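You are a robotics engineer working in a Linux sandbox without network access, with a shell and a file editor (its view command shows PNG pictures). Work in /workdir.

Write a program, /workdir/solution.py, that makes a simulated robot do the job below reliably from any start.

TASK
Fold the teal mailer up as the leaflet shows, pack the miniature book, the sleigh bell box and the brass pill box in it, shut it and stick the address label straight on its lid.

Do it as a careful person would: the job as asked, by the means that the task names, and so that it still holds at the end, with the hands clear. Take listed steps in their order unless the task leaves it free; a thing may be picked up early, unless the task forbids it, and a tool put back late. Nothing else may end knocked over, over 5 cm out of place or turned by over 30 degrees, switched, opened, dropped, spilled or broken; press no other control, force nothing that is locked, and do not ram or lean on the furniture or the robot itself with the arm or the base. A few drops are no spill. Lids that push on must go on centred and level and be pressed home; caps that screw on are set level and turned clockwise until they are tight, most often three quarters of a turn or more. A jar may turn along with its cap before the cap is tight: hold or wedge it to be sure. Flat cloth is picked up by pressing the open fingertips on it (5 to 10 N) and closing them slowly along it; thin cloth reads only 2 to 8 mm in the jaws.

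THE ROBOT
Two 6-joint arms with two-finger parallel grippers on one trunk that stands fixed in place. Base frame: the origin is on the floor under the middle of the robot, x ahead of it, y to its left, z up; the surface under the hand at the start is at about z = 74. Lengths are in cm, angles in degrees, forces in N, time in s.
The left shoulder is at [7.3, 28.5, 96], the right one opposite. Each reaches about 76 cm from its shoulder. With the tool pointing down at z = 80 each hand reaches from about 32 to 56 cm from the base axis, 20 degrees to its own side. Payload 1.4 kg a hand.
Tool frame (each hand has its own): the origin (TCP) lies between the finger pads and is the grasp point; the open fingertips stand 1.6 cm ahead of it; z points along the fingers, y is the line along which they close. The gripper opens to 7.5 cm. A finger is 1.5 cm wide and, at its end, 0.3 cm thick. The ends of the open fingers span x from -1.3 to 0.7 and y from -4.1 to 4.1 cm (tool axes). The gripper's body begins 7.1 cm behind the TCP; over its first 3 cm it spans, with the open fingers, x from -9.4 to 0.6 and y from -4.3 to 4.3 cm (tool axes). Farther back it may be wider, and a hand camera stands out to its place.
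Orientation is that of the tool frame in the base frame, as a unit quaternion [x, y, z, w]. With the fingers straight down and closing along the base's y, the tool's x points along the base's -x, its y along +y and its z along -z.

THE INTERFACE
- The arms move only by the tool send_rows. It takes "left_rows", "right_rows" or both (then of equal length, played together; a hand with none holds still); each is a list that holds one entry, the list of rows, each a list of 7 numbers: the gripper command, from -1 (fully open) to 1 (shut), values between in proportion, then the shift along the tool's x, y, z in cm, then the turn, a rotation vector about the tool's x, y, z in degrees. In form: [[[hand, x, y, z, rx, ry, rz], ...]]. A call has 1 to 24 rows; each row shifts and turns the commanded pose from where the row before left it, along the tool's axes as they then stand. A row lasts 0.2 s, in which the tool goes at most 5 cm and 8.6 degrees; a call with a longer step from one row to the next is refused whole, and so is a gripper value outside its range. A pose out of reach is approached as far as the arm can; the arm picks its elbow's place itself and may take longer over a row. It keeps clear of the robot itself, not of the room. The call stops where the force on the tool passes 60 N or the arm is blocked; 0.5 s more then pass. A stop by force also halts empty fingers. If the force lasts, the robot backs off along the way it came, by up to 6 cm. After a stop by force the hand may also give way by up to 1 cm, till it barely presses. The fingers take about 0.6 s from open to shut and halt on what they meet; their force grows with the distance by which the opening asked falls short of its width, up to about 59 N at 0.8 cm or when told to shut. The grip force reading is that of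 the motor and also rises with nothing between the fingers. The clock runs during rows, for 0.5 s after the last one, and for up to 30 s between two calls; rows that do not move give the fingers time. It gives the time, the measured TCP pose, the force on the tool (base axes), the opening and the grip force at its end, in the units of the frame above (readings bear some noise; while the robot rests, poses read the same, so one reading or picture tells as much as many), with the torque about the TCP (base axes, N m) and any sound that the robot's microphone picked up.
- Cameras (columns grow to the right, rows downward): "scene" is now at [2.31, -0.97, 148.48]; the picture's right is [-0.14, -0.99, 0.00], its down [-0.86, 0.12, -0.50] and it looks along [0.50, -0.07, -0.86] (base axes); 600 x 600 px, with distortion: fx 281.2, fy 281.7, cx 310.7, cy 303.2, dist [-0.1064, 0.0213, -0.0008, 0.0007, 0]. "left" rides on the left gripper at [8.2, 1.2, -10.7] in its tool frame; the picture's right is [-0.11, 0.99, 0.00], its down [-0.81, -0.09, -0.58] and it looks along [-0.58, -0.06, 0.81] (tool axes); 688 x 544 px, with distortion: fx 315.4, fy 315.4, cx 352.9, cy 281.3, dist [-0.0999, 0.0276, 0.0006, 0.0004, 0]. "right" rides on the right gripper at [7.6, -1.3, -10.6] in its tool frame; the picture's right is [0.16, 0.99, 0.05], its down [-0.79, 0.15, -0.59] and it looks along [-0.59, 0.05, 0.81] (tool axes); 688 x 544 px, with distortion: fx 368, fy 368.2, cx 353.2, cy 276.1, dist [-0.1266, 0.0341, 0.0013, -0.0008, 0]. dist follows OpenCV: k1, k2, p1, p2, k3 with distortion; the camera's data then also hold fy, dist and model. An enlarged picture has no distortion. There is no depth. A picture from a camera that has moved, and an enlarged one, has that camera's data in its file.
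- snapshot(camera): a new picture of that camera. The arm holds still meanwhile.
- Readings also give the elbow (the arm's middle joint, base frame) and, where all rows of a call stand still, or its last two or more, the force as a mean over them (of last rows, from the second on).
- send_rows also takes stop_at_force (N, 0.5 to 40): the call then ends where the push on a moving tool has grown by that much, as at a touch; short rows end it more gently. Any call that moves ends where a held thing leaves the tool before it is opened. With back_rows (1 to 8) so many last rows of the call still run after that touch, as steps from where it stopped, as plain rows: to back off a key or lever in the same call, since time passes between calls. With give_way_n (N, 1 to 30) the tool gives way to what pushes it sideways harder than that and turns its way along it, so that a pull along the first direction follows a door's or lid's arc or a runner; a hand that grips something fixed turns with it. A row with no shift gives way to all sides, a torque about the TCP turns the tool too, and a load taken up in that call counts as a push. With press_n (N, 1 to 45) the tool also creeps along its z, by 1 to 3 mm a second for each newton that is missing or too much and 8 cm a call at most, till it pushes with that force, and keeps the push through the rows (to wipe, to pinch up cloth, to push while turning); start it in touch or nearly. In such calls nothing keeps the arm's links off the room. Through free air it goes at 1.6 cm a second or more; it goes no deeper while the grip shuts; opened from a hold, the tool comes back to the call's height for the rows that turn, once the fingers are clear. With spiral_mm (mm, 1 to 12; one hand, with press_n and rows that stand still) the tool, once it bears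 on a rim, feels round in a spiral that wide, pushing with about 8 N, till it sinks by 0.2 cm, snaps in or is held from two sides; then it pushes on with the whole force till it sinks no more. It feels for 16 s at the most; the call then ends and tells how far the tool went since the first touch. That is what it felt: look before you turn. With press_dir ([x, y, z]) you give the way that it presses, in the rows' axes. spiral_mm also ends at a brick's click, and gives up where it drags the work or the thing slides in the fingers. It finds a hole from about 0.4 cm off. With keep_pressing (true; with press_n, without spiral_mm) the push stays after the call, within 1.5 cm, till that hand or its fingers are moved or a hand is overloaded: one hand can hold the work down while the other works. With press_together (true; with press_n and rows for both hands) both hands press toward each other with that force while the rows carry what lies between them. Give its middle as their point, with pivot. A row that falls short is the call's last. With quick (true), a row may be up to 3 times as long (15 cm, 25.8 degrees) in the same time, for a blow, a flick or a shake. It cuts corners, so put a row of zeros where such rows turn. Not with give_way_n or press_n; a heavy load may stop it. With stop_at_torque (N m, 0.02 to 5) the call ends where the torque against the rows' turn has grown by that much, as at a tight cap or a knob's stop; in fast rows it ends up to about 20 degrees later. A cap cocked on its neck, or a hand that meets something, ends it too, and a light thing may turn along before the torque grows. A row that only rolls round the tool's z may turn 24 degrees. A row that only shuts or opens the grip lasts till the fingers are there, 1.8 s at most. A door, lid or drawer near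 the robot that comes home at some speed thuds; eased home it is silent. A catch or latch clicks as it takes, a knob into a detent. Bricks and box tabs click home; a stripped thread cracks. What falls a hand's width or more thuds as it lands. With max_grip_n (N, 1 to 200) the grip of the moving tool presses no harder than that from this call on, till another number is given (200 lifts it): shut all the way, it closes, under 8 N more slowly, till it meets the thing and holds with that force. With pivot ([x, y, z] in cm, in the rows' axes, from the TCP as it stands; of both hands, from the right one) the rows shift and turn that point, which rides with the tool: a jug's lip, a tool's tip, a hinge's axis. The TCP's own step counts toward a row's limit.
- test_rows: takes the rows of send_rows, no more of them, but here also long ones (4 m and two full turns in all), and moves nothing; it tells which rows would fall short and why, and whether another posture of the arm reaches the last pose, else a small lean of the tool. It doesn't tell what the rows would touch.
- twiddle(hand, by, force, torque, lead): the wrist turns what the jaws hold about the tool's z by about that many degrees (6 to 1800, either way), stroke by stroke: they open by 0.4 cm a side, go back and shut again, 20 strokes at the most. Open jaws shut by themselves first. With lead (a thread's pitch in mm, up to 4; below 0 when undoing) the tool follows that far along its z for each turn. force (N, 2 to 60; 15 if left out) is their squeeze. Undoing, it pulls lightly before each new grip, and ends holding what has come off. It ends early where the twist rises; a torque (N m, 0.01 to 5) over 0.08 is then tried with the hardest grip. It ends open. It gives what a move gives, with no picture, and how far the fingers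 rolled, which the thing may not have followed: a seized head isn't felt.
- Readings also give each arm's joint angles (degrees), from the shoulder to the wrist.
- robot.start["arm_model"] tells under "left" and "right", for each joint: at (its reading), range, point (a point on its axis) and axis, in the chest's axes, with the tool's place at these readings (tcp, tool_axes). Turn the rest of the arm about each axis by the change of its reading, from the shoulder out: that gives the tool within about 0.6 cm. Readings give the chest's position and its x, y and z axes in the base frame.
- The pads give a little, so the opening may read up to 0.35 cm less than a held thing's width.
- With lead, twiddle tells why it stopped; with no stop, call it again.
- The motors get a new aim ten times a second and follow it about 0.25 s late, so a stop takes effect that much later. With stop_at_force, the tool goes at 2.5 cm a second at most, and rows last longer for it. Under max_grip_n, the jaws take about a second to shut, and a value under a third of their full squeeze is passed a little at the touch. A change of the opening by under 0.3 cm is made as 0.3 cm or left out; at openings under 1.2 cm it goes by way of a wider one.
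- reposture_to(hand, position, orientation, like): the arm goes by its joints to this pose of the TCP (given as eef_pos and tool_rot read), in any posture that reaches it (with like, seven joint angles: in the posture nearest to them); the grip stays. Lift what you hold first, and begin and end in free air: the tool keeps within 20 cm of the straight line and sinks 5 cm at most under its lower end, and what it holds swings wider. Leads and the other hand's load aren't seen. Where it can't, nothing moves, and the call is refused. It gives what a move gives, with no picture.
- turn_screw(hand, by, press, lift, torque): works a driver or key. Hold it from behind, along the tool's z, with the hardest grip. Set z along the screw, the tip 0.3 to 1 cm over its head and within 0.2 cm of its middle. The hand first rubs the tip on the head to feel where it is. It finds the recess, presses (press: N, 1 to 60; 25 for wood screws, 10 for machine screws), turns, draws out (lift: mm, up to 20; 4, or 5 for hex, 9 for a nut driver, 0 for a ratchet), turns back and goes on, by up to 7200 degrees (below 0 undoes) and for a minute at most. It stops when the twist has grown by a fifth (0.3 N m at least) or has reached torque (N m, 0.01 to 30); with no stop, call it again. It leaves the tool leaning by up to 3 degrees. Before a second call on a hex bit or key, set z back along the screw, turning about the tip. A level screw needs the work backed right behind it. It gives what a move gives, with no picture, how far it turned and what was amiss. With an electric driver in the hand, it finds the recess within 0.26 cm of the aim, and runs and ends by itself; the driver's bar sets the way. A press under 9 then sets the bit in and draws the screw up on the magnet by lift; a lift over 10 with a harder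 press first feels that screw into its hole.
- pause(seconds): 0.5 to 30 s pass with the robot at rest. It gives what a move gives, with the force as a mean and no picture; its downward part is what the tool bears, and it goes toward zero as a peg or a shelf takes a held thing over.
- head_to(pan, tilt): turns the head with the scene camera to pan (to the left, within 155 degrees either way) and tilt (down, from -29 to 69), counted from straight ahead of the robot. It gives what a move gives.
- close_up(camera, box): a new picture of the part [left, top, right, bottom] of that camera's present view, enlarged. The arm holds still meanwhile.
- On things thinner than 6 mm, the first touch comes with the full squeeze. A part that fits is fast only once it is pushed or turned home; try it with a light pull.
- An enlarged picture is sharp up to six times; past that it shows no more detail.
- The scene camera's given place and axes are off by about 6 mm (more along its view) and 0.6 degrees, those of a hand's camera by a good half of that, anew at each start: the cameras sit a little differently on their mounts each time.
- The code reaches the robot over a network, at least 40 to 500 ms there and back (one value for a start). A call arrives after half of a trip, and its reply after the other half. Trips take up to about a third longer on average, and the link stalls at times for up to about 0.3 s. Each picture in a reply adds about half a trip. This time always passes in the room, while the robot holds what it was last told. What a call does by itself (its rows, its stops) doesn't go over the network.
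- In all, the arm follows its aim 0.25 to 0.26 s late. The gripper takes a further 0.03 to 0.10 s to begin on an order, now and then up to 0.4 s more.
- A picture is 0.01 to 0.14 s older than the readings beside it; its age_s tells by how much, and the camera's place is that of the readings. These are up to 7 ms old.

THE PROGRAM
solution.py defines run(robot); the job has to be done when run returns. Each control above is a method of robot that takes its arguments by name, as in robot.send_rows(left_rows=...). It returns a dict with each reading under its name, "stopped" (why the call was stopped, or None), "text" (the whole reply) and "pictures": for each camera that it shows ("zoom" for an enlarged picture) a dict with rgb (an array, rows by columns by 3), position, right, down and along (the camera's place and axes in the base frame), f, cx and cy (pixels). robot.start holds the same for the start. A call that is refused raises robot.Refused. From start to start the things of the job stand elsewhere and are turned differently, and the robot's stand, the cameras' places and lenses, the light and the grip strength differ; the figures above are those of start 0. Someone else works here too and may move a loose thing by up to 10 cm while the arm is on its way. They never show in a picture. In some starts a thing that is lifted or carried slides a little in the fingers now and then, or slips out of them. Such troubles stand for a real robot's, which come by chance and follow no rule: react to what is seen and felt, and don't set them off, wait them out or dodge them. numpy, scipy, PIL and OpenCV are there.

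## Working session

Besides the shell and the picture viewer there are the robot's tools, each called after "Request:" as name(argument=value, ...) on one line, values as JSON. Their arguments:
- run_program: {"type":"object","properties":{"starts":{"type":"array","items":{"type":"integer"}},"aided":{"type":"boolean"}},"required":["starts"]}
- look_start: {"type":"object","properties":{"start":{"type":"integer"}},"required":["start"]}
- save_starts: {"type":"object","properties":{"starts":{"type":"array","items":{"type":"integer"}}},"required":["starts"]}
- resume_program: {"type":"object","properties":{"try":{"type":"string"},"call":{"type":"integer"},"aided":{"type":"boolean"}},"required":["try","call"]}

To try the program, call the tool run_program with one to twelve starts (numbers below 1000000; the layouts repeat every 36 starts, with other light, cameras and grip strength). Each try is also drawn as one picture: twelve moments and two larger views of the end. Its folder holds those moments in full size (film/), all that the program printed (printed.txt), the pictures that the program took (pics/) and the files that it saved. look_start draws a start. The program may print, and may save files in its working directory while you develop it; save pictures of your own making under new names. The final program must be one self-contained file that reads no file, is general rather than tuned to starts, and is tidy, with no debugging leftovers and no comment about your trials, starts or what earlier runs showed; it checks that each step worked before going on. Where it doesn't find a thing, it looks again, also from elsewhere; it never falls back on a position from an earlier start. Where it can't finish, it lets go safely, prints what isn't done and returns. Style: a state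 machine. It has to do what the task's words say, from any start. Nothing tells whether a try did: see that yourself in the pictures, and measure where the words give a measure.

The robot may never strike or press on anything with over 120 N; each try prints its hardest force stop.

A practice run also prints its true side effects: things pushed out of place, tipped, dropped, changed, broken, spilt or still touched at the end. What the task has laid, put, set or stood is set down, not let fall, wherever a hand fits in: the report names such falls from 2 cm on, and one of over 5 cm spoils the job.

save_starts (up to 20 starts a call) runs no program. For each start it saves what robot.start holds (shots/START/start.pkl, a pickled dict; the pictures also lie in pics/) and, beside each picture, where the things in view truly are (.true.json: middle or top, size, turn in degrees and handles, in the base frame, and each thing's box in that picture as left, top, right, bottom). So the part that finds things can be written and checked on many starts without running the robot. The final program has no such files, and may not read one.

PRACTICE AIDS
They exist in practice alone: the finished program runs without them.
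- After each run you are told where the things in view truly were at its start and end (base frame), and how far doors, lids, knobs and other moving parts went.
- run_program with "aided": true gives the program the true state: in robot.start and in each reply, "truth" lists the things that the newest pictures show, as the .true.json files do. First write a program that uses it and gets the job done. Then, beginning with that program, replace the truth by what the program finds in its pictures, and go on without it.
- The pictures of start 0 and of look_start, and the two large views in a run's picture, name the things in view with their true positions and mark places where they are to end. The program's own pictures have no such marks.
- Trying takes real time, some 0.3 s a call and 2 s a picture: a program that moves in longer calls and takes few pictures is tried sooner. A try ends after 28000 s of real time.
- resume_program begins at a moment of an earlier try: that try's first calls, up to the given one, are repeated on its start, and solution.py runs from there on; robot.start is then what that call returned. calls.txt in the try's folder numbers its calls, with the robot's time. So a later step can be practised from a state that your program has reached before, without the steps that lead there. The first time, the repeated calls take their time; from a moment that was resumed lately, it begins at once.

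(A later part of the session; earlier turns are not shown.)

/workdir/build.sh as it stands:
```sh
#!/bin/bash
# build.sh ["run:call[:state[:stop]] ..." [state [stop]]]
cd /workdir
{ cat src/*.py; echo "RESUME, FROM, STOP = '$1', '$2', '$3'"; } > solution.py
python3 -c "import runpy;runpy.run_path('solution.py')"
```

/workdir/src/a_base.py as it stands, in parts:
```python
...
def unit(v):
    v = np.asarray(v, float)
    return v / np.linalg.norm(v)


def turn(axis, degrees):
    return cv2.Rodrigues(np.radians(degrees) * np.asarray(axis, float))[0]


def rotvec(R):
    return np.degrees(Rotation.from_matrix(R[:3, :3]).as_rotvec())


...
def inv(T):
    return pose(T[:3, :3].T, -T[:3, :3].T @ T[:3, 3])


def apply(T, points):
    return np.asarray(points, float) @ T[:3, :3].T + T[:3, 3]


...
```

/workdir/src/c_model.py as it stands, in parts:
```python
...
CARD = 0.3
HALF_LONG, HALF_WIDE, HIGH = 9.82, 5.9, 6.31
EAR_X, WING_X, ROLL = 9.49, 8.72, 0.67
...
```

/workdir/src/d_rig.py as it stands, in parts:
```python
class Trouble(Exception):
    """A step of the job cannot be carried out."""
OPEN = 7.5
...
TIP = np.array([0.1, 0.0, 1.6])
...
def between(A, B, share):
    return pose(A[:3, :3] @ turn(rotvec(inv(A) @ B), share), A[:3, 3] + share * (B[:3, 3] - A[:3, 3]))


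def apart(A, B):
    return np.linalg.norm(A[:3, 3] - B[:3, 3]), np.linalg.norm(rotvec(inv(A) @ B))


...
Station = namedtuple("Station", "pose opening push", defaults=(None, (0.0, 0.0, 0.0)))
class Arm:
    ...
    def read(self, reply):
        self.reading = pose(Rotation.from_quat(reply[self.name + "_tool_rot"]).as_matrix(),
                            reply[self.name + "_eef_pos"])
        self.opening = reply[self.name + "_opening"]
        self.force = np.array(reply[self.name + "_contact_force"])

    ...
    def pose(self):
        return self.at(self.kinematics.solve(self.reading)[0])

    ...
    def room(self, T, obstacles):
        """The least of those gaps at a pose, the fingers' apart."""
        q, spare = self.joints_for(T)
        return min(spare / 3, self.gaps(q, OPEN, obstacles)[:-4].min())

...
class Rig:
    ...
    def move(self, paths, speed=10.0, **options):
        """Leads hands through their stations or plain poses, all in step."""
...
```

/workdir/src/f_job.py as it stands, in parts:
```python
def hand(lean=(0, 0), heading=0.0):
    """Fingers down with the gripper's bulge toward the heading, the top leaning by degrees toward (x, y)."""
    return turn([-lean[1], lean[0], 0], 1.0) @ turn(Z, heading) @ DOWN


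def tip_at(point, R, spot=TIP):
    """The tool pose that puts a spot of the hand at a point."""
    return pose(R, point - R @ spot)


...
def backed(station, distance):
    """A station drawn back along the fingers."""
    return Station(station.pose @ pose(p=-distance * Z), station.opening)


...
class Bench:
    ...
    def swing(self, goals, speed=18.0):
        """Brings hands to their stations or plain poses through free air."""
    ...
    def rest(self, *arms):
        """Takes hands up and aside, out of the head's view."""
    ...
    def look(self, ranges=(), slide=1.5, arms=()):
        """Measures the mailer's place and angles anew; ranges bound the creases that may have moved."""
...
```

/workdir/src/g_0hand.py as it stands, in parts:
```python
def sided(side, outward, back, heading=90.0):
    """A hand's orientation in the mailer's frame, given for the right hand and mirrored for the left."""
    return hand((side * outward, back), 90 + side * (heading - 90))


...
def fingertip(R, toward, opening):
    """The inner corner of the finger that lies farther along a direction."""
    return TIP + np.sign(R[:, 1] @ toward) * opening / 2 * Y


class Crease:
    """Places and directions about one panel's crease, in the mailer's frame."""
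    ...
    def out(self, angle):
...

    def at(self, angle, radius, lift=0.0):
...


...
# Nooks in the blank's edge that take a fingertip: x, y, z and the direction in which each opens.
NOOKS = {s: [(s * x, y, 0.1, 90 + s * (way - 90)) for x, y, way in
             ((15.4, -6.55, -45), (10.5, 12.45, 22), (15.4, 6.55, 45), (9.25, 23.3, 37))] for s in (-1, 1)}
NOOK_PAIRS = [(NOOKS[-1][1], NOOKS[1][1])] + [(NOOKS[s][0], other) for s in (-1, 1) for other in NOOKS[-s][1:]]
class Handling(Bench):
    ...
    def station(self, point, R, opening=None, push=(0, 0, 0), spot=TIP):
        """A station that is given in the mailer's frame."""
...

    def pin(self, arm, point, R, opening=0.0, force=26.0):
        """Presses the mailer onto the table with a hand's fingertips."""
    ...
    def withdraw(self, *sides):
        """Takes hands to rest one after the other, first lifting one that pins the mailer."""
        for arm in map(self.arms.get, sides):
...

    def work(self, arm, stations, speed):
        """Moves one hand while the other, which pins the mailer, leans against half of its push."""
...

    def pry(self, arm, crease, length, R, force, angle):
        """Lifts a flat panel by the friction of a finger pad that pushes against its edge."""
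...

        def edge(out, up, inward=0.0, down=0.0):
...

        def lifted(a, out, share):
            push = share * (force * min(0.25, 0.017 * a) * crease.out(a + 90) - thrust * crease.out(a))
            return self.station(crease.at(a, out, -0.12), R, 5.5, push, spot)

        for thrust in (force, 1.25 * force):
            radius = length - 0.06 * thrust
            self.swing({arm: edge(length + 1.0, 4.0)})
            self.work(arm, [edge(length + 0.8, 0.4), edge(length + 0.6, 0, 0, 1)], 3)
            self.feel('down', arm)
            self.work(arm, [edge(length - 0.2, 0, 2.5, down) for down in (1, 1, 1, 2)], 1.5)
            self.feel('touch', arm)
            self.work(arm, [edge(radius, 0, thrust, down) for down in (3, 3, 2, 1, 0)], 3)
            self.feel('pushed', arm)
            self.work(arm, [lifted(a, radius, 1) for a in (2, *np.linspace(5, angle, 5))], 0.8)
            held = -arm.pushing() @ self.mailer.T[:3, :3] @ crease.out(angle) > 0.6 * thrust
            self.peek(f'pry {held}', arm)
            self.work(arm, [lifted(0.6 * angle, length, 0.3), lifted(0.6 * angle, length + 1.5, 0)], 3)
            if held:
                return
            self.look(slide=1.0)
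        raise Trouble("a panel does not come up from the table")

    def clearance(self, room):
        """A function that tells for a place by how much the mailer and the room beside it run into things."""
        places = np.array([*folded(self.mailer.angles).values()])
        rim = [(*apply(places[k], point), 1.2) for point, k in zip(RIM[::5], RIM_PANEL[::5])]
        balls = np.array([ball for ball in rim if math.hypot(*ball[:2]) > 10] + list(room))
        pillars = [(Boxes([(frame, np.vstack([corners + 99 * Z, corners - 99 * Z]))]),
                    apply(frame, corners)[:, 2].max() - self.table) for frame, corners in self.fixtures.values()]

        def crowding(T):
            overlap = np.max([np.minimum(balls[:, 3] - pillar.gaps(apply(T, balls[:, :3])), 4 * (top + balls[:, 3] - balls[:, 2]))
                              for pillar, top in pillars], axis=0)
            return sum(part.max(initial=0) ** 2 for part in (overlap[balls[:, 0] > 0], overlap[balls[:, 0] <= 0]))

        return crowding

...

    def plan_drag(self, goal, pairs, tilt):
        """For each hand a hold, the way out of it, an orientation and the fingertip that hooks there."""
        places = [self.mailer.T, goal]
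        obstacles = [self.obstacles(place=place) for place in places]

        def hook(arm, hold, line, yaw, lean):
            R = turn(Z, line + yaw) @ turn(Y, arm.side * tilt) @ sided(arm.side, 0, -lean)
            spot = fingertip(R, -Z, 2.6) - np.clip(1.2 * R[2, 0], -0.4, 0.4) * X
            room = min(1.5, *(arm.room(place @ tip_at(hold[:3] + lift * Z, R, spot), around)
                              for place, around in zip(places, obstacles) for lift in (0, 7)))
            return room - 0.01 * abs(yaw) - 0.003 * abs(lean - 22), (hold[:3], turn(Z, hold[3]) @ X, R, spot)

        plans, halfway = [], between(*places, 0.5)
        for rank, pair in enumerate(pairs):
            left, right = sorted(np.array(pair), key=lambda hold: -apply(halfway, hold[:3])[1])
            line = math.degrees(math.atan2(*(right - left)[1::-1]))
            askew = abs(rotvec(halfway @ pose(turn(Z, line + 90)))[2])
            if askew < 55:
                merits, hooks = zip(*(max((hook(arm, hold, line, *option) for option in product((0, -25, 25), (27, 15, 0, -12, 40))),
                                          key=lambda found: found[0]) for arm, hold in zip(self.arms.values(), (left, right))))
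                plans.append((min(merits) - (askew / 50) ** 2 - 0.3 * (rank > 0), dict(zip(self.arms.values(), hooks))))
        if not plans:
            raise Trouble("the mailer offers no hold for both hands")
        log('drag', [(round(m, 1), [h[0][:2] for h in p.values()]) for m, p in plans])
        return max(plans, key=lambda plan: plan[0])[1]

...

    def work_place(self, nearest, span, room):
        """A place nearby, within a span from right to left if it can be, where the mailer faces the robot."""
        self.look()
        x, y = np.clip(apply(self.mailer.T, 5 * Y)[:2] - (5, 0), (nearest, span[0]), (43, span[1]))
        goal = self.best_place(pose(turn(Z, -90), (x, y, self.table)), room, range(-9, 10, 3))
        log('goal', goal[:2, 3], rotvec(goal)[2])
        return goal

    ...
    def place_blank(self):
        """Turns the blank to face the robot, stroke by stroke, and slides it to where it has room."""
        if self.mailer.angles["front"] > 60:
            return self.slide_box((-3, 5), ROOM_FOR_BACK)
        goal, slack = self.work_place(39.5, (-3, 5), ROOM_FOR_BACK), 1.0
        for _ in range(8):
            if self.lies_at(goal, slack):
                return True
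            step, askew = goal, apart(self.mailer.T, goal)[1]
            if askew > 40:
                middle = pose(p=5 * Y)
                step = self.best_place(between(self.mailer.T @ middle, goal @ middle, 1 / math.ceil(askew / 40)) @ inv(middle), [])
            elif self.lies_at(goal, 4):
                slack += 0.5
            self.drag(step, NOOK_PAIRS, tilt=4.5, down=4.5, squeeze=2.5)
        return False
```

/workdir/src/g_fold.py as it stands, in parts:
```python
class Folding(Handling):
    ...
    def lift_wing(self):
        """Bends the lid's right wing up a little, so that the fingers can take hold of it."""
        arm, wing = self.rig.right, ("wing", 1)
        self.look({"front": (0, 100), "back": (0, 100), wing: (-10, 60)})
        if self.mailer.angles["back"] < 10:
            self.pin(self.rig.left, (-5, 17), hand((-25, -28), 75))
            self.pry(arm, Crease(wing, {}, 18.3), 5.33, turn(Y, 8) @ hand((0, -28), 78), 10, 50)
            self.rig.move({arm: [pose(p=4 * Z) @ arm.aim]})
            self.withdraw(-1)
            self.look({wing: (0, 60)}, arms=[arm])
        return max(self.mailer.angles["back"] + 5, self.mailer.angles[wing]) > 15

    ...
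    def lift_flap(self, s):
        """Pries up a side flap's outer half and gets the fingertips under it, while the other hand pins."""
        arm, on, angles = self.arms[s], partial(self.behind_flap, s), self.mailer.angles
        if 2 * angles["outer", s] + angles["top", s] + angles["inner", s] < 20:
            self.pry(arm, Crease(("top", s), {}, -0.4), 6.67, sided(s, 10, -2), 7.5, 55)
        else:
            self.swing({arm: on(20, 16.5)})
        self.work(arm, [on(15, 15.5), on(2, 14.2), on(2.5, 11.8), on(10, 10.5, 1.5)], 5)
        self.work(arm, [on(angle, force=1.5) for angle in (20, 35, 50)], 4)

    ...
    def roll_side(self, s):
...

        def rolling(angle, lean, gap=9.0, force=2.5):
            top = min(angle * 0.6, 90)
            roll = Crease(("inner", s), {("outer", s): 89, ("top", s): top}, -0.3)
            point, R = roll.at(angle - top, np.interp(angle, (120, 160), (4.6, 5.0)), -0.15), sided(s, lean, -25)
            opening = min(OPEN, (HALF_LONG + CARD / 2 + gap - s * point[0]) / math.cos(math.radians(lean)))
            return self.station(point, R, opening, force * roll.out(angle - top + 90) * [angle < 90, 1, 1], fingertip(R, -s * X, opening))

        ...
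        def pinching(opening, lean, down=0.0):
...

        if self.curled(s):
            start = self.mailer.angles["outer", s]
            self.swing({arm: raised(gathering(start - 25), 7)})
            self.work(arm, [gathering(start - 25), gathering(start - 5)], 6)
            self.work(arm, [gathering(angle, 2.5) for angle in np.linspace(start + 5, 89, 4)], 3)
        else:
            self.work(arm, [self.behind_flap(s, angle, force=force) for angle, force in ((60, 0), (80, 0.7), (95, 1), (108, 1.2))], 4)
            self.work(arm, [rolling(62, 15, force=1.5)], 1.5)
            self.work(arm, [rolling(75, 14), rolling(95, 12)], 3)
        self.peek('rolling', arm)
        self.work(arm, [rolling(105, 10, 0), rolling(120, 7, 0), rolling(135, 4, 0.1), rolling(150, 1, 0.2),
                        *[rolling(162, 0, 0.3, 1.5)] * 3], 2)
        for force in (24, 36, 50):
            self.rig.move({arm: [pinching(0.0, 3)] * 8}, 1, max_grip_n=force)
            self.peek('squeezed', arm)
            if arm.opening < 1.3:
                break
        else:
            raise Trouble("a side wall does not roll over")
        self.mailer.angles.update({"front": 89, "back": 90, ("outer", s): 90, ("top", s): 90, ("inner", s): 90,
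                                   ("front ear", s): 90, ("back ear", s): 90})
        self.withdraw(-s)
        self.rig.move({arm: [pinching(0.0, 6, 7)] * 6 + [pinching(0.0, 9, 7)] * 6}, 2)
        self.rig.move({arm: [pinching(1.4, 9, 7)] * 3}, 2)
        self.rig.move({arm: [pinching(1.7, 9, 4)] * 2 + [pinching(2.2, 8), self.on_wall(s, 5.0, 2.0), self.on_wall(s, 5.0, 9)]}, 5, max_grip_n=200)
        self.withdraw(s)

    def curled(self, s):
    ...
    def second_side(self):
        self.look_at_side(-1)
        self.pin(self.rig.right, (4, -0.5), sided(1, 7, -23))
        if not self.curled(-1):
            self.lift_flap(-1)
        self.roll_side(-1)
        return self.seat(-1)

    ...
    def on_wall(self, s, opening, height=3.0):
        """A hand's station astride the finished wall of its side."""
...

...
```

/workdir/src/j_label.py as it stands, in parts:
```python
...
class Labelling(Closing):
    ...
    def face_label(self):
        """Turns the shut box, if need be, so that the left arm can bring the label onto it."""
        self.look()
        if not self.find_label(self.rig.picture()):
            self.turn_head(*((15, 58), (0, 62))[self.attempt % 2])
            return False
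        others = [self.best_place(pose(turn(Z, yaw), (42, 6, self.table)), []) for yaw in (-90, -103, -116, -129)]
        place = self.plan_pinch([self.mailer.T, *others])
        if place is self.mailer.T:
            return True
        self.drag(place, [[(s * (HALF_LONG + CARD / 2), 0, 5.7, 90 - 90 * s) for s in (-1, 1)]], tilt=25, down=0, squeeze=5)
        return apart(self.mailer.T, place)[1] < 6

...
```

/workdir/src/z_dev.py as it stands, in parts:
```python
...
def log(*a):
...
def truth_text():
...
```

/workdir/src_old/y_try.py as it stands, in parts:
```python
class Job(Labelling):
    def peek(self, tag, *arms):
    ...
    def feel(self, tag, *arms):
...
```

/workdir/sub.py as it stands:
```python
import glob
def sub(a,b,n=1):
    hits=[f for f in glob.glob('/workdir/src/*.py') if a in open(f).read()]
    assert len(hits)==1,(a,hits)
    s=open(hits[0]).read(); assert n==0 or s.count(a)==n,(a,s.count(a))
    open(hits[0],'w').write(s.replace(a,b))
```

```bash
cd /workdir && python3 - <<'EOF'
from sub import sub
p='src/g_0hand.py'; s=open(p).read()
a=s.index('    def pry('); b=s.index('    def clearance(')
s=s[:a]+'''    def pry(self, arm, crease, length, R, thrusts, angle):
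        """Lifts a flat panel by the friction of a fingertip on its edge, with the least thrust that holds."""
        low, spot = crease.centre * [1, 1, 0] - 0.1 * Z, fingertip(R, crease.flat, 5.5)

        def edge(out, up, inward=0.0, down=0.0):
            return self.station(low + out * crease.flat + up * Z, R, 5.5, -inward * crease.flat - down * Z, spot)

        def lifted(a, out=0.0, inward=0.0, up=0.0):
            return self.station(hinge + (length + out) * crease.out(a), R, 5.5, up * crease.out(a + 90) - inward * crease.out(a), spot)

        def fingertip_now():
            return apply(inv(self.mailer.T) @ arm.pose(), spot)

        for thrust in thrusts:
            self.swing({arm: edge(length + 1.0, 4.0)})
            self.work(arm, [edge(length + 0.9, 0.4), edge(length + 0.8, 0, 0, 1)], 3)
            self.feel('down', arm)
            self.work(arm, [edge(length - 0.2, 0, 2.5, down) for down in (1, 1, 1, 2)], 1.5)
            self.work(arm, [edge(length - 0.2, 0, thrust - 1, down) for down in (3, 3, 2, 1)], 3)
            self.feel('pushed', arm)
            hinge, reached, up = fingertip_now() - length * crease.flat, 0.0, 0.5
            for _ in range(14):
                self.work(arm, [lifted(reached + 4, 0, thrust, up)] * 2, 3)
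                chord = fingertip_now() - hinge
                self.feel(f'up {up:.1f} {reached:.0f}', arm)
                if abs(np.linalg.norm(chord) - length) > 0.8:
                    break
                before, reached = reached, math.degrees(math.atan2(chord[2], chord @ crease.flat))
                up += 0.6 * (reached - before < 6)
                if reached > angle:
                    break
            self.peek(f'pry {reached:.0f}', arm)
            self.work(arm, [lifted(max(0.7 * reached, 30), 0, 0.3 * thrust), lifted(30, 1.5)], 3)
            if reached > 0.8 * angle:
                return
            self.look(slide=1.0)
        raise Trouble("a panel does not come up from the table")

'''+s[b:]
a=s.index('    def plan_drag('); b=s.index('    def work_place(')
s=s[:a]+'''    def plan_drag(self, goal, pairs):
        """Chooses a pair of holds, and for each hand the most upright orientation that has room."""
        places = [self.mailer.T, goal]
        obstacles, halfway = [self.obstacles(place=place) for place in places], between(*places, 0.5)

        def hooks(arm, hold, line):
            swivel = math.degrees(math.atan2(*(apply(halfway, hold[:3]) - arm.kinematics.base)[1::-1]))
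            for heading, lean in product(range(-90, 91, 30), (-12, 0, 8, 16, 24, 32)):
                R = turn(Z, swivel) @ hand((-lean, 0), heading)
                merit = min(1.5, np.linalg.norm(line) / 2 - np.abs(unit(line) @ R) @ (10.7, 4, 0))
                if merit > 0:
                    merit = min(merit, *(arm.room(tip_at(apply(place, hold[:3] + lift * Z), R), around)
                                         for place, around in zip(places, obstacles) for lift in (0, 5)))
                    yield merit - 0.03 * abs(lean) - 0.2 * abs(unit(line) @ R[:, 0]), (hold, R)

        plans = []
        for rank, pair in enumerate(pairs):
            holds = sorted(np.array(pair), key=lambda hold: -apply(halfway, hold[:3])[1])
            line = halfway[:3, :3] @ (holds[0] - holds[1])[:3]
            if unit(line)[1] > 0.55:
                merits, chosen = zip(*(max(hooks(arm, hold, line), key=lambda found: found[0])
                                       for arm, hold in zip(self.arms.values(), holds)))
                plans.append((min(merits) + unit(line)[1] - 0.3 * (rank > 0), dict(zip(self.arms.values(), chosen))))
        if not plans:
            raise Trouble("the mailer offers no hold for both hands")
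        log('plan', *[(round(float(m), 1), *[(*h[:2].tolist(), round(math.degrees(math.acos(-R[2, 2] * .999999)))) for h, R in p.values()]) for m, p in sorted(plans, key=lambda p: -p[0])[:1]])
        return max(plans, key=lambda plan: plan[0])[1]

    def drag(self, goal, pairs, squeeze=0.0):
        """Slides the mailer to a place between both hands' fingertips, which skim the table without rubbing on it."""
        start, hooks = self.mailer.T, self.plan_drag(goal, pairs)
        lifts = dict.fromkeys(hooks, 0.0)

        def on(arm, share, out=0.0, lift=0.0, down=0.0):
            (hold, R), T = hooks[arm], between(start, goal, share)
            outward, lowest = T[:3, :3] @ turn(Z, hold[3]) @ X, TIP - np.clip(3 * R[2], -1, 1) * (0.4, 0.2, 0)
            return Station(tip_at(apply(T, hold[:3]) + out * outward + (lift + lifts[arm]) * Z, R, lowest),
                           0.0, -down * Z - squeeze * (out == 0) * outward)

        def both(steps, speed):
            self.rig.move({arm: [on(arm, *step) for step in steps] for arm in hooks}, speed)

        self.swing({arm: on(arm, 0, 1.5, 6) for arm in hooks})
        both([(0, 1.5, 1.2)], 10)
        both([(0, 1.5, 0), (0, 1.5, -0.4, 1.0)], 2)
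        levels = {arm: arm.pose()[2, 3] + 0.05 for arm in hooks}
        lifts.update({arm: levels[arm] - on(arm, 0).pose[2, 3] for arm in hooks})
        log('touch', np.array([*lifts.values()]))
        travel = 0.1 + max(apart(on(arm, 0).pose, on(arm, 1).pose)[0] for arm in hooks)
        shares = np.linspace(0, 1 + 0.3 / travel, math.ceil(travel / 1.5) + 1)
        for step in [(0, 1.5), *zip(shares), (shares[-1],)]:
            both([step], 3)
            log('skim', *[np.r_[(arm.pose() - arm.aim)[:2, 3], arm.pose()[2, 3] - levels[arm], lifts[arm]] for arm in hooks])
            for arm in hooks:
                height = arm.pose()[2, 3] - levels[arm]
                if np.linalg.norm((arm.aim - arm.pose())[:2, 3]) > 0.7:
                    lifts[arm] += 0.1
                    levels[arm] += max(height, 0)
                elif height > 0.13:
                    lifts[arm] -= height - 0.07
        both([(1, 0.6), (1, 1.0, 1.0)], 3)
        both([(1, 1.5, 7)], 12)
        self.mailer.T = goal
        self.rest(*hooks)
        self.look(slide=3)
        log('dragged', goal[:2, 3], rotvec(goal)[2], truth_text())

'''+s[b:]
s=s.replace("self.drag(step, NOOK_PAIRS, tilt=4.5, down=4.5, squeeze=2.5)","self.drag(step, NOOK_PAIRS)")
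s=s.replace("(s * x, y, 0.1, 90","(s * x, y, 0, 90").replace("((15.4, -6.55, -45), (10.5, 12.45, 22), (15.4, 6.55, 45), (9.25, 23.3, 37))","((15.7, -6.85, -45), (11.2, 12.65, 22), (15.7, 6.85, 45), (9.5, 23.5, 37))")
open(p,'w').write(s)
sub('''Crease(wing, {}, 18.3), 5.33, turn(Y, 8) @ hand((0, -28), 78), 10, 50)''','''Crease(wing, {}, 19.6), 5.33, turn(Y, 8) @ hand((0, -28), 78), (10, 12.5), 46)''')
sub("sided(s, 10, -2), 7.5, 55)","sided(s, 10, -2), (5.5, 7, 9), 50)")
sub("0, 5.7, 90 - 90 * s) for s in (-1, 1)]], tilt=25, down=0, squeeze=5)","0, 5, 90 - 90 * s) for s in (-1, 1)]], squeeze=7)")
sub("[[(s * (HALF_LONG + CARD / 2), 0, 5,","[[(s * 10.5, 0, 5,")
sub('''        def rolling(angle, lean, gap=9.0, force=2.5):
            top = min(angle * 0.6, 90)
''','''        def rolling(angle, lean, gap=9.0):
            top, radius = min(angle * 0.7, 90), np.interp(angle, (62, 80, 135, 162), (3.6, 2.2, 2.2, 5.0))
            force = 11 / (radius + ROLL)
''')
sub("roll.at(angle - top, np.interp(angle, (120, 160), (4.6, 5.0)), -0.15)","roll.at(angle - top, radius, -0.15)")
sub("rolling(62, 15, force=1.5)","rolling(62, 15)")
sub("rolling(75, 14), rolling(95, 12)","rolling(80, 14), rolling(95, 12)")
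sub("rolling(162, 0, 0.3, 1.5)","rolling(162, 0, 0.3)")
sub('''        self.withdraw(-s)
        self.rig.move({arm: [pinching(0.0, 6, 7)]''','''        self.rig.move({arm: [pinching(0.0, 6, 7)]''')
sub('''self.on_wall(s, 5.0, 9)]}, 5, max_grip_n=200)
        self.withdraw(s)
''','''self.on_wall(s, OPEN, 12)]}, 5, max_grip_n=200)
        self.peek('released', arm)
        self.withdraw(s, -s)
''')
sub("self.pin(self.rig.right, (4, -0.5), sided(1, 7, -23))","self.pin(self.rig.right, (5.5, -0.5), sided(1, 10, -23))")
EOF
./build.sh && python3 grid.py side1,side2 "[(41,y,-90) for y in (-8,3)]"; python3 all.py "(6,34)" ready; grep -n "STATE" runs/086_start20/log.txt | head -6;  grep -n "STATE lay" runs/086_start34/log.txt | head -1
```

```text
side1 (41, 3, -90) card=-0.2(Rcarr/tuck:954)
6 (40,5,-90) (40,5,-90) (40,5,-90) (40,8,-90) (40,1,-90) (40,4,-90) (40,4,-90) (40,4,-90)
34 (40,-11,-90) (40,-11,-90) (40,-11,-90) (40,-11,-90) (40,-23,-90) (40,-7,-90) (40,-7,-90) (42,1,-103)
   box to the label: card=-1.3(Rbody/lid:1245)
1:[0] STATE find the blank 
7:[7] STATE survey the table 
10:[9] STATE calibrate the left arm 
23:[42] STATE calibrate the right arm 
36:[75] STATE lay the blank ready 
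43:[88] STATE lift the lid's wing 
36:[75] STATE lay the blank ready 
```

```bash
cd /workdir && python3 - <<'EOF'
from sub import sub
sub("self.on_wall(s, OPEN, 12)]","backed(self.on_wall(s, OPEN, 8), 4)]")
EOF
./build.sh "086_start6:76::crease 086_start30:76::crease 086_start34:75::room_for_packing 086_start20:75::crease"
```

```text
(no output)
```

Request:
resume_program(try="086_start6", call=76, aided=true)

```text
start 6: the program ran to its end; ended at 547 s after 265 calls; force stops 0; side effects: none; picture: runs/087_start6/film.png
truly, at the start (base frame, cm): teal mailer middle [43.9, 19.7, 73.3], turned 171.0 degrees; miniature book middle [31.1, -23.9, 74.6], turned 177.0 degrees; teal mailer inside top [43.8, 19.3, 73.4], turned 171.0 degrees; sleigh bell box middle [46.6, -26.5, 74.8], turned 81.0 degrees; brass pill box middle [38.7, -23.4, 74.7], turned -108.0 degrees; address label middle [37.2, 44.4, 80.6], turned -67.0 degrees; teal mailer right back ear middle [30.5, 12.8, 73.3], turned to 0.0 degrees (shut 90.0, open 0.0); teal mailer right outer wall middle [31.1, 21.8, 73.3], turned to -0.0 degrees (shut 90.0, open 0.0); teal mailer right wall top middle [27.6, 22.4, 73.3], turned to -0.0 degrees (shut 90.0, open 0.0); teal mailer right inner wall middle [24.3, 22.9, 73.3], turned to 0.0 degrees (shut 90.0, open 0.0); teal mailer right lid wing middle [30.1, 3.7, 73.3], turned to 0.0 degrees (shut 90.0, open 0.0); teal mailer back wall middle [42.4, 10.7, 73.3], turned to -0.0 degrees (shut 90.0, open 0.0); teal mailer right front ear middle [33.4, 30.4, 73.3], turned to -0.0 degrees (shut 90.0, open 0.0); order tray middle [38.2, -26.2, 73.8], turned -101.0 degrees; teal mailer lid middle [41.0, 2.0, 73.3], turned to -0.0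 degrees (shut 90.0, open 0.0); teal mailer front wall middle [45.4, 28.6, 73.3], turned to 0.0 degrees (shut 90.0, open 0.0)
truly, at the end (base frame, cm): teal mailer middle [40.0, 5.3, 73.3], turned -86.0 degrees; miniature book middle [31.1, -23.9, 74.6], turned 177.0 degrees; teal mailer inside top [40.4, 5.3, 73.5], turned -86.0 degrees; sleigh bell box middle [46.6, -26.5, 74.8], turned 81.0 degrees; brass pill box middle [38.7, -23.4, 74.7], turned -108.0 degrees; address label middle [37.2, 44.4, 80.6], turned -67.0 degrees; teal mailer right lid wing middle [58.6, -2.8, 75.5], turned to 71.6 degrees (shut 90.0, open 0.0); teal mailer lid middle [57.9, 6.6, 73.3], turned to 0.0 degrees (shut 90.0, open 0.0); teal mailer right back ear middle [49.8, -6.2, 73.3], turned to 0.3 degrees (shut 90.0, open 0.0); teal mailer tuck flap middle [66.4, 7.2, 73.3], turned to 0.1 degrees (shut 90.0, open 0.0); teal mailer back wall middle [49.0, 5.9, 73.3], turned to -0.0 degrees (shut 90.0, open 0.0); teal mailer left lid wing middle [57.2, 17.6, 73.3], turned to 0.2 degrees (shut 90.0, open 0.0); teal mailer right outer wall middle [40.9, -7.7, 73.3], turned to -0.0 degrees (shut 90.0, open 0.0); teal mailer right wall top middle [41.2, -11.2, 73.3], turned to -0.0 degrees (shut 90.0, open 0.0); teal mailer left back ear middle [48.0, 18.0, 73.3], turned to 0.1 degrees (shut 90.0, open 0.0); teal mailer right inner wall middle [41.4, -14.6, 73.3], turned to 0.0 degrees (shut 90.0, open 0.0)
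truly, parts that move: teal mailer right back ear turns from 90 (shut) to 0 (open) degrees: 0 at the start, 0 to 0.3 on the way, 0.3 at the end; teal mailer right outer wall turns from 90 (shut) to 0 (open) degrees: -0 at the start, -0 to -0 on the way, -0 at the end; teal mailer right wall top turns from 90 (shut) to 0 (open) degrees: -0 at the start, -0 to -0 on the way, -0 at the end; teal mailer right inner wall turns from 90 (shut) to 0 (open) degrees: 0 at the start, 0 to 0 on the way, 0 at the end; teal mailer right lid wing turns from 90 (shut) to 0 (open) degrees: 0 at the start, 0 to 153.4 on the way, 71.6 at the end; teal mailer back wall turns from 90 (shut) to 0 (open) degrees: -0 at the start, -0.1 to -0 on the way, -0 at the end; teal mailer right front ear turns from 90 (shut) to 0 (open) degrees: -0 at the start, -0 to 0.1 on the way, 0 at the end; teal mailer lid turns from 90 (shut) to 0 (open) degrees: -0 at the start, -0 to 0.1 on the way, 0 at the end
Trouble trying to lift the lid's wing: a panel does not come up from the table
Trouble trying to lift the lid's wing: a panel does not come up from the table
Trouble trying to lift the lid's wing: a move was cut short (out of reach)
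```

```bash
cd /workdir && ./lx 087_start6 76 400 150 | awk '/skim/{if(++n>22)next}1' | head -90
```

```text
[76] STATE lay the blank ready 
[77] goal [39.5 5. ] -90.0
[77] plan (1.5, (-15.7, -6.85, 16), (9.5, 23.5, 0))
[80] touch [0.23 -0.11]
[81] skim [-0.06 -0.05 0.04 0.23] [-0.24 -0.01 0.03 -0.11]
[82] skim [-0.09 0.13 -0.01 0.23] [-0.1 0.07 0.04 -0.11]
[83] skim [0.01 -0.41 0.07 0.23] [-0.38 0.23 0.07 -0.11]
[84] skim [0.16 -0.05 0.08 0.23] [-0.57 0.29 0.06 -0.11]
[85] skim [0.11 -0.13 0.11 0.23] [-0.58 0.29 0.12 -0.11]
[86] skim [0.13 -0.19 0.1 0.23] [-0.6 0.21 0.08 -0.11]
[87] skim [0.13 -0.09 0.12 0.23] [-0.64 0.22 0.09 -0.11]
[88] skim [0.16 -0.03 0.12 0.23] [-0.52 0.21 0.1 -0.11]
[89] skim [0.12 -0.05 0.07 0.23] [-0.61 0.23 0.09 -0.11]
[90] skim [0.16 -0.07 0.15 0.23] [-0.6 0.17 0.07 -0.11]
[91] skim [0.26 0.01 0.09 0.14] [-0.63 0.13 0.12 -0.11]
[92] skim [0.28 -0.1 0.13 0.14] [-0.55 0.08 0.09 -0.11]
[93] skim [0.28 -0.1 0.11 0.14] [-0.54 0.1 0.11 -0.11]
[97] dragged [41.58 15.94] -156.24 @45.9,18.7,-170
[97] plan (1.5, (-15.7, -6.85, 16), (9.5, 23.5, 0))
[100] touch [0.13 -0.12]
[101] skim [-0.02 0.04 0.03 0.13] [-0.21 0.14 0.03 -0.12]
[102] skim [0.09 0.18 0.03 0.13] [-0.05 0.11 0.08 -0.12]
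[103] skim [0.27 -0.3 0.22 0.13] [-0.21 0.13 0.07 -0.12]
[104] skim [0.4 -0.12 0.2 -0.02] [-0.65 0.17 0.11 -0.12]
[105] skim [0.64 -0.14 0.21 -0.15] [-0.96 0.16 0.05 -0.12]
[106] skim [0.83 -0.09 0.22 -0.3 ] [-0.76 0.16 0.09 -0.02]
[107] skim [0.74 0.01 0.03 -0.2 ] [-0.46 0.09 0.07 0.08]
[108] skim [0.64 0.15 -0.02 -0.1 ] [-0.41 0.11 0.09 0.08]
[109] skim [0.73 0.32 -0.1 -0.1 ] [-0.33 0.12 0.1 0.08]
[117] dragged [41.84 12.5 ] -129.76 @46.2,17.1,-147
[117] plan (1.8, (-15.7, -6.85, 8), (11.2, 12.65, 0))
[120] touch [-0.01 -0.05]
[136] dragged [42.33 11.22] -118.31 @42.1,11.9,-120
[136] plan (2.1, (-15.7, -6.85, 0), (15.7, 6.85, 0))
[139] touch [0. -0.13]
[156] dragged [39.5 5. ] -90.0 @39.0,5.2,-94
[156] plan (2.2, (-11.2, 12.65, 8), (11.2, 12.65, 8))
[159] touch [-0.01 -0.07]
[168] dragged [39.5 5. ] -90.0 @39.4,5.2,-91
[169] STATE lift the lid's wing 
[170] LOOK [39.5 5. ] -91.0 front=1 back=0 Wr=-1 421/433 @39.4,5.2,-91
[176] down | [12.3 19.7 0.7] [-0.8 1.3 -2.6] 5.55
[178] pushed | [10.7 19.9 0.9] [-9.3 0.8 -2.3] 5.61
[179] up 0.5 0 | [10.6 19.9 1.2] [-9.9 -0.2 0.2] 5.64
[180] up 1.1 3 | [10.6 19.9 1.6] [-10.5 0.2 -0.3] 5.64
[181] up 1.7 7 | [10.6 19.9 2. ] [-10.5 -0. -0.4] 5.64
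[182] up 2.3 12 | [10.4 19.9 2.5] [-10.6 -0.6 -0.6] 5.64
[183] up 2.9 18 | [10.3 19.9 2.7] [-10.8 -0.6 -0.5] 5.64
[184] up 3.5 20 | [10.1 19.9 3.3] [-11.3 0. -1.5] 5.64
[185] up 3.5 27 | [4.7 18.5 5. ] [-4.7 0.6 -2.3] 5.55
[186] pry 27 Wr=13 @39.4,5.2,-91 | [4.7 18.5 5. ] [-4.7 0.6 -2.3] 5.55
[190] down | [12.4 19.7 0.7] [-0.4 1. -2.4] 5.55
[192] pushed | [10.3 19.8 1. ] [-11.2 0.9 -2.2] 5.64
[193] up 0.5 0 | [8.6 19.8 3.7] [-13.7 3.4 -6.4] 5.61
[194] up 0.5 36 | [4. 17. 3.6] [-1.5 -0.1 -3.6] 5.55
[195] pry 36 Wr=131 @39.4,5.2,-91 | [4. 17. 3.6] [-1.5 -0.1 -3.6] 5.55
[197] TROUBLE ['lift_wing:1310', 'pry:1178'] a panel does not come up from the table
[202] STATE lay the blank ready 
[203] goal [39.5 4.93] -90.0
[204] STATE lift the lid's wing 1
[205] LOOK [39.5 5. ] -91.0 front=1 back=0 Wr=63 392/424 Wr:1/24 @39.4,5.2,-91
[211] down | [12.1 20.1 0.9] [-0.1 0.5 -2. ] 5.55
[213] pushed | [6.1 18.6 1.3] [-1.9 0.5 0. ] 5.55
[214] up 0.5 0 | [5.5 18.7 1.3] [-8.9 -1. 0.8] 5.64
[215] up 1.1 2 | [5.5 18.7 1.3] [-9.1 -1. 1.3] 5.61
[216] up 1.7 3 | [5.5 18.7 1.3] [-9.2 -1. 1.9] 5.64
[217] up 2.3 3 | [5.5 18.7 1.4] [-9.5 -1.2 2.4] 5.64
[218] up 2.9 4 | [5.5 18.7 1.4] [-9.5 -1.2 3. ] 5.64
[219] up 3.5 4 | [5.5 18.7 1.5] [-9.8 -1. 3.2] 5.61
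[220] up 4.1 6 | [-1.2 17.9 4.5] [-1.4 -1.3 2.9] 5.55
[221] pry 6 Wr=82 @39.4,5.2,-91 | [-1.2 17.9 4.5] [-1.4 -1.3 2.9] 5.55
[225] down | [12.2 20. 0.8] [-0. 0.7 -2. ] 5.55
[227] pushed | [5.9 18.6 1.4] [-4.5 0.6 0.1] 5.58
[228] up 0.5 0 | [5.3 18.7 1.2] [-11.4 -0.6 0.7] 5.64
[229] up 1.1 1 | [5.3 18.7 1.2] [-11.6 -0.8 1.3] 5.64
[230] up 1.7 2 | [5.3 18.7 1.2] [-11.8 -1. 1.8] 5.64
[231] up 2.3 2 | [5.3 18.7 1.3] [-11.9 -1. 2.4] 5.64
[232] up 2.9 3 | [5.3 18.7 1.3] [-12.1 -1. 2.9] 5.64
[233] up 3.5 3 | [5.3 18.7 1.3] [-12.1 -1.1 3.5] 5.64
[234] up 4.1 3 | [5.3 18.7 1.3] [-12.2 -1. 4. ] 5.67
[235] up 4.7 3 | [5.2 18.8 1.4] [-12.2 -1.3 4.5] 5.67
[236] up 5.3 4 | [5.2 18.8 1.5] [-12.2 -1.5 5.1] 5.67
[237] up 5.9 5 | [5.2 18.8 1.5] [-12.5 -1.4 5.6] 5.67
[238] up 6.5 5 | [5.2 18.8 1.5] [-12.6 -1.4 6. ] 5.67
[239] up 7.1 6 | [5.2 18.8 1.6] [-12.6 -1.5 6.6] 5.67
[240] up 7.7 6 | [5.2 18.8 1.8] [-13.2 -1. 6.4] 5.67
[241] up 8.3 9 | [5.1 18.8 1.9] [-13.2 -1.4 6.8] 5.67
[242] pry 10 Wr=100 @39.4,5.2,-91 tilt1 | [5.1 18.8 1.9] [-13.2 -1.4 6.8] 5.67
[244] TROUBLE ['lift_wing:1310', 'pry:1178'] a panel does not come up from the table
[249] STATE lay the blank ready 
```

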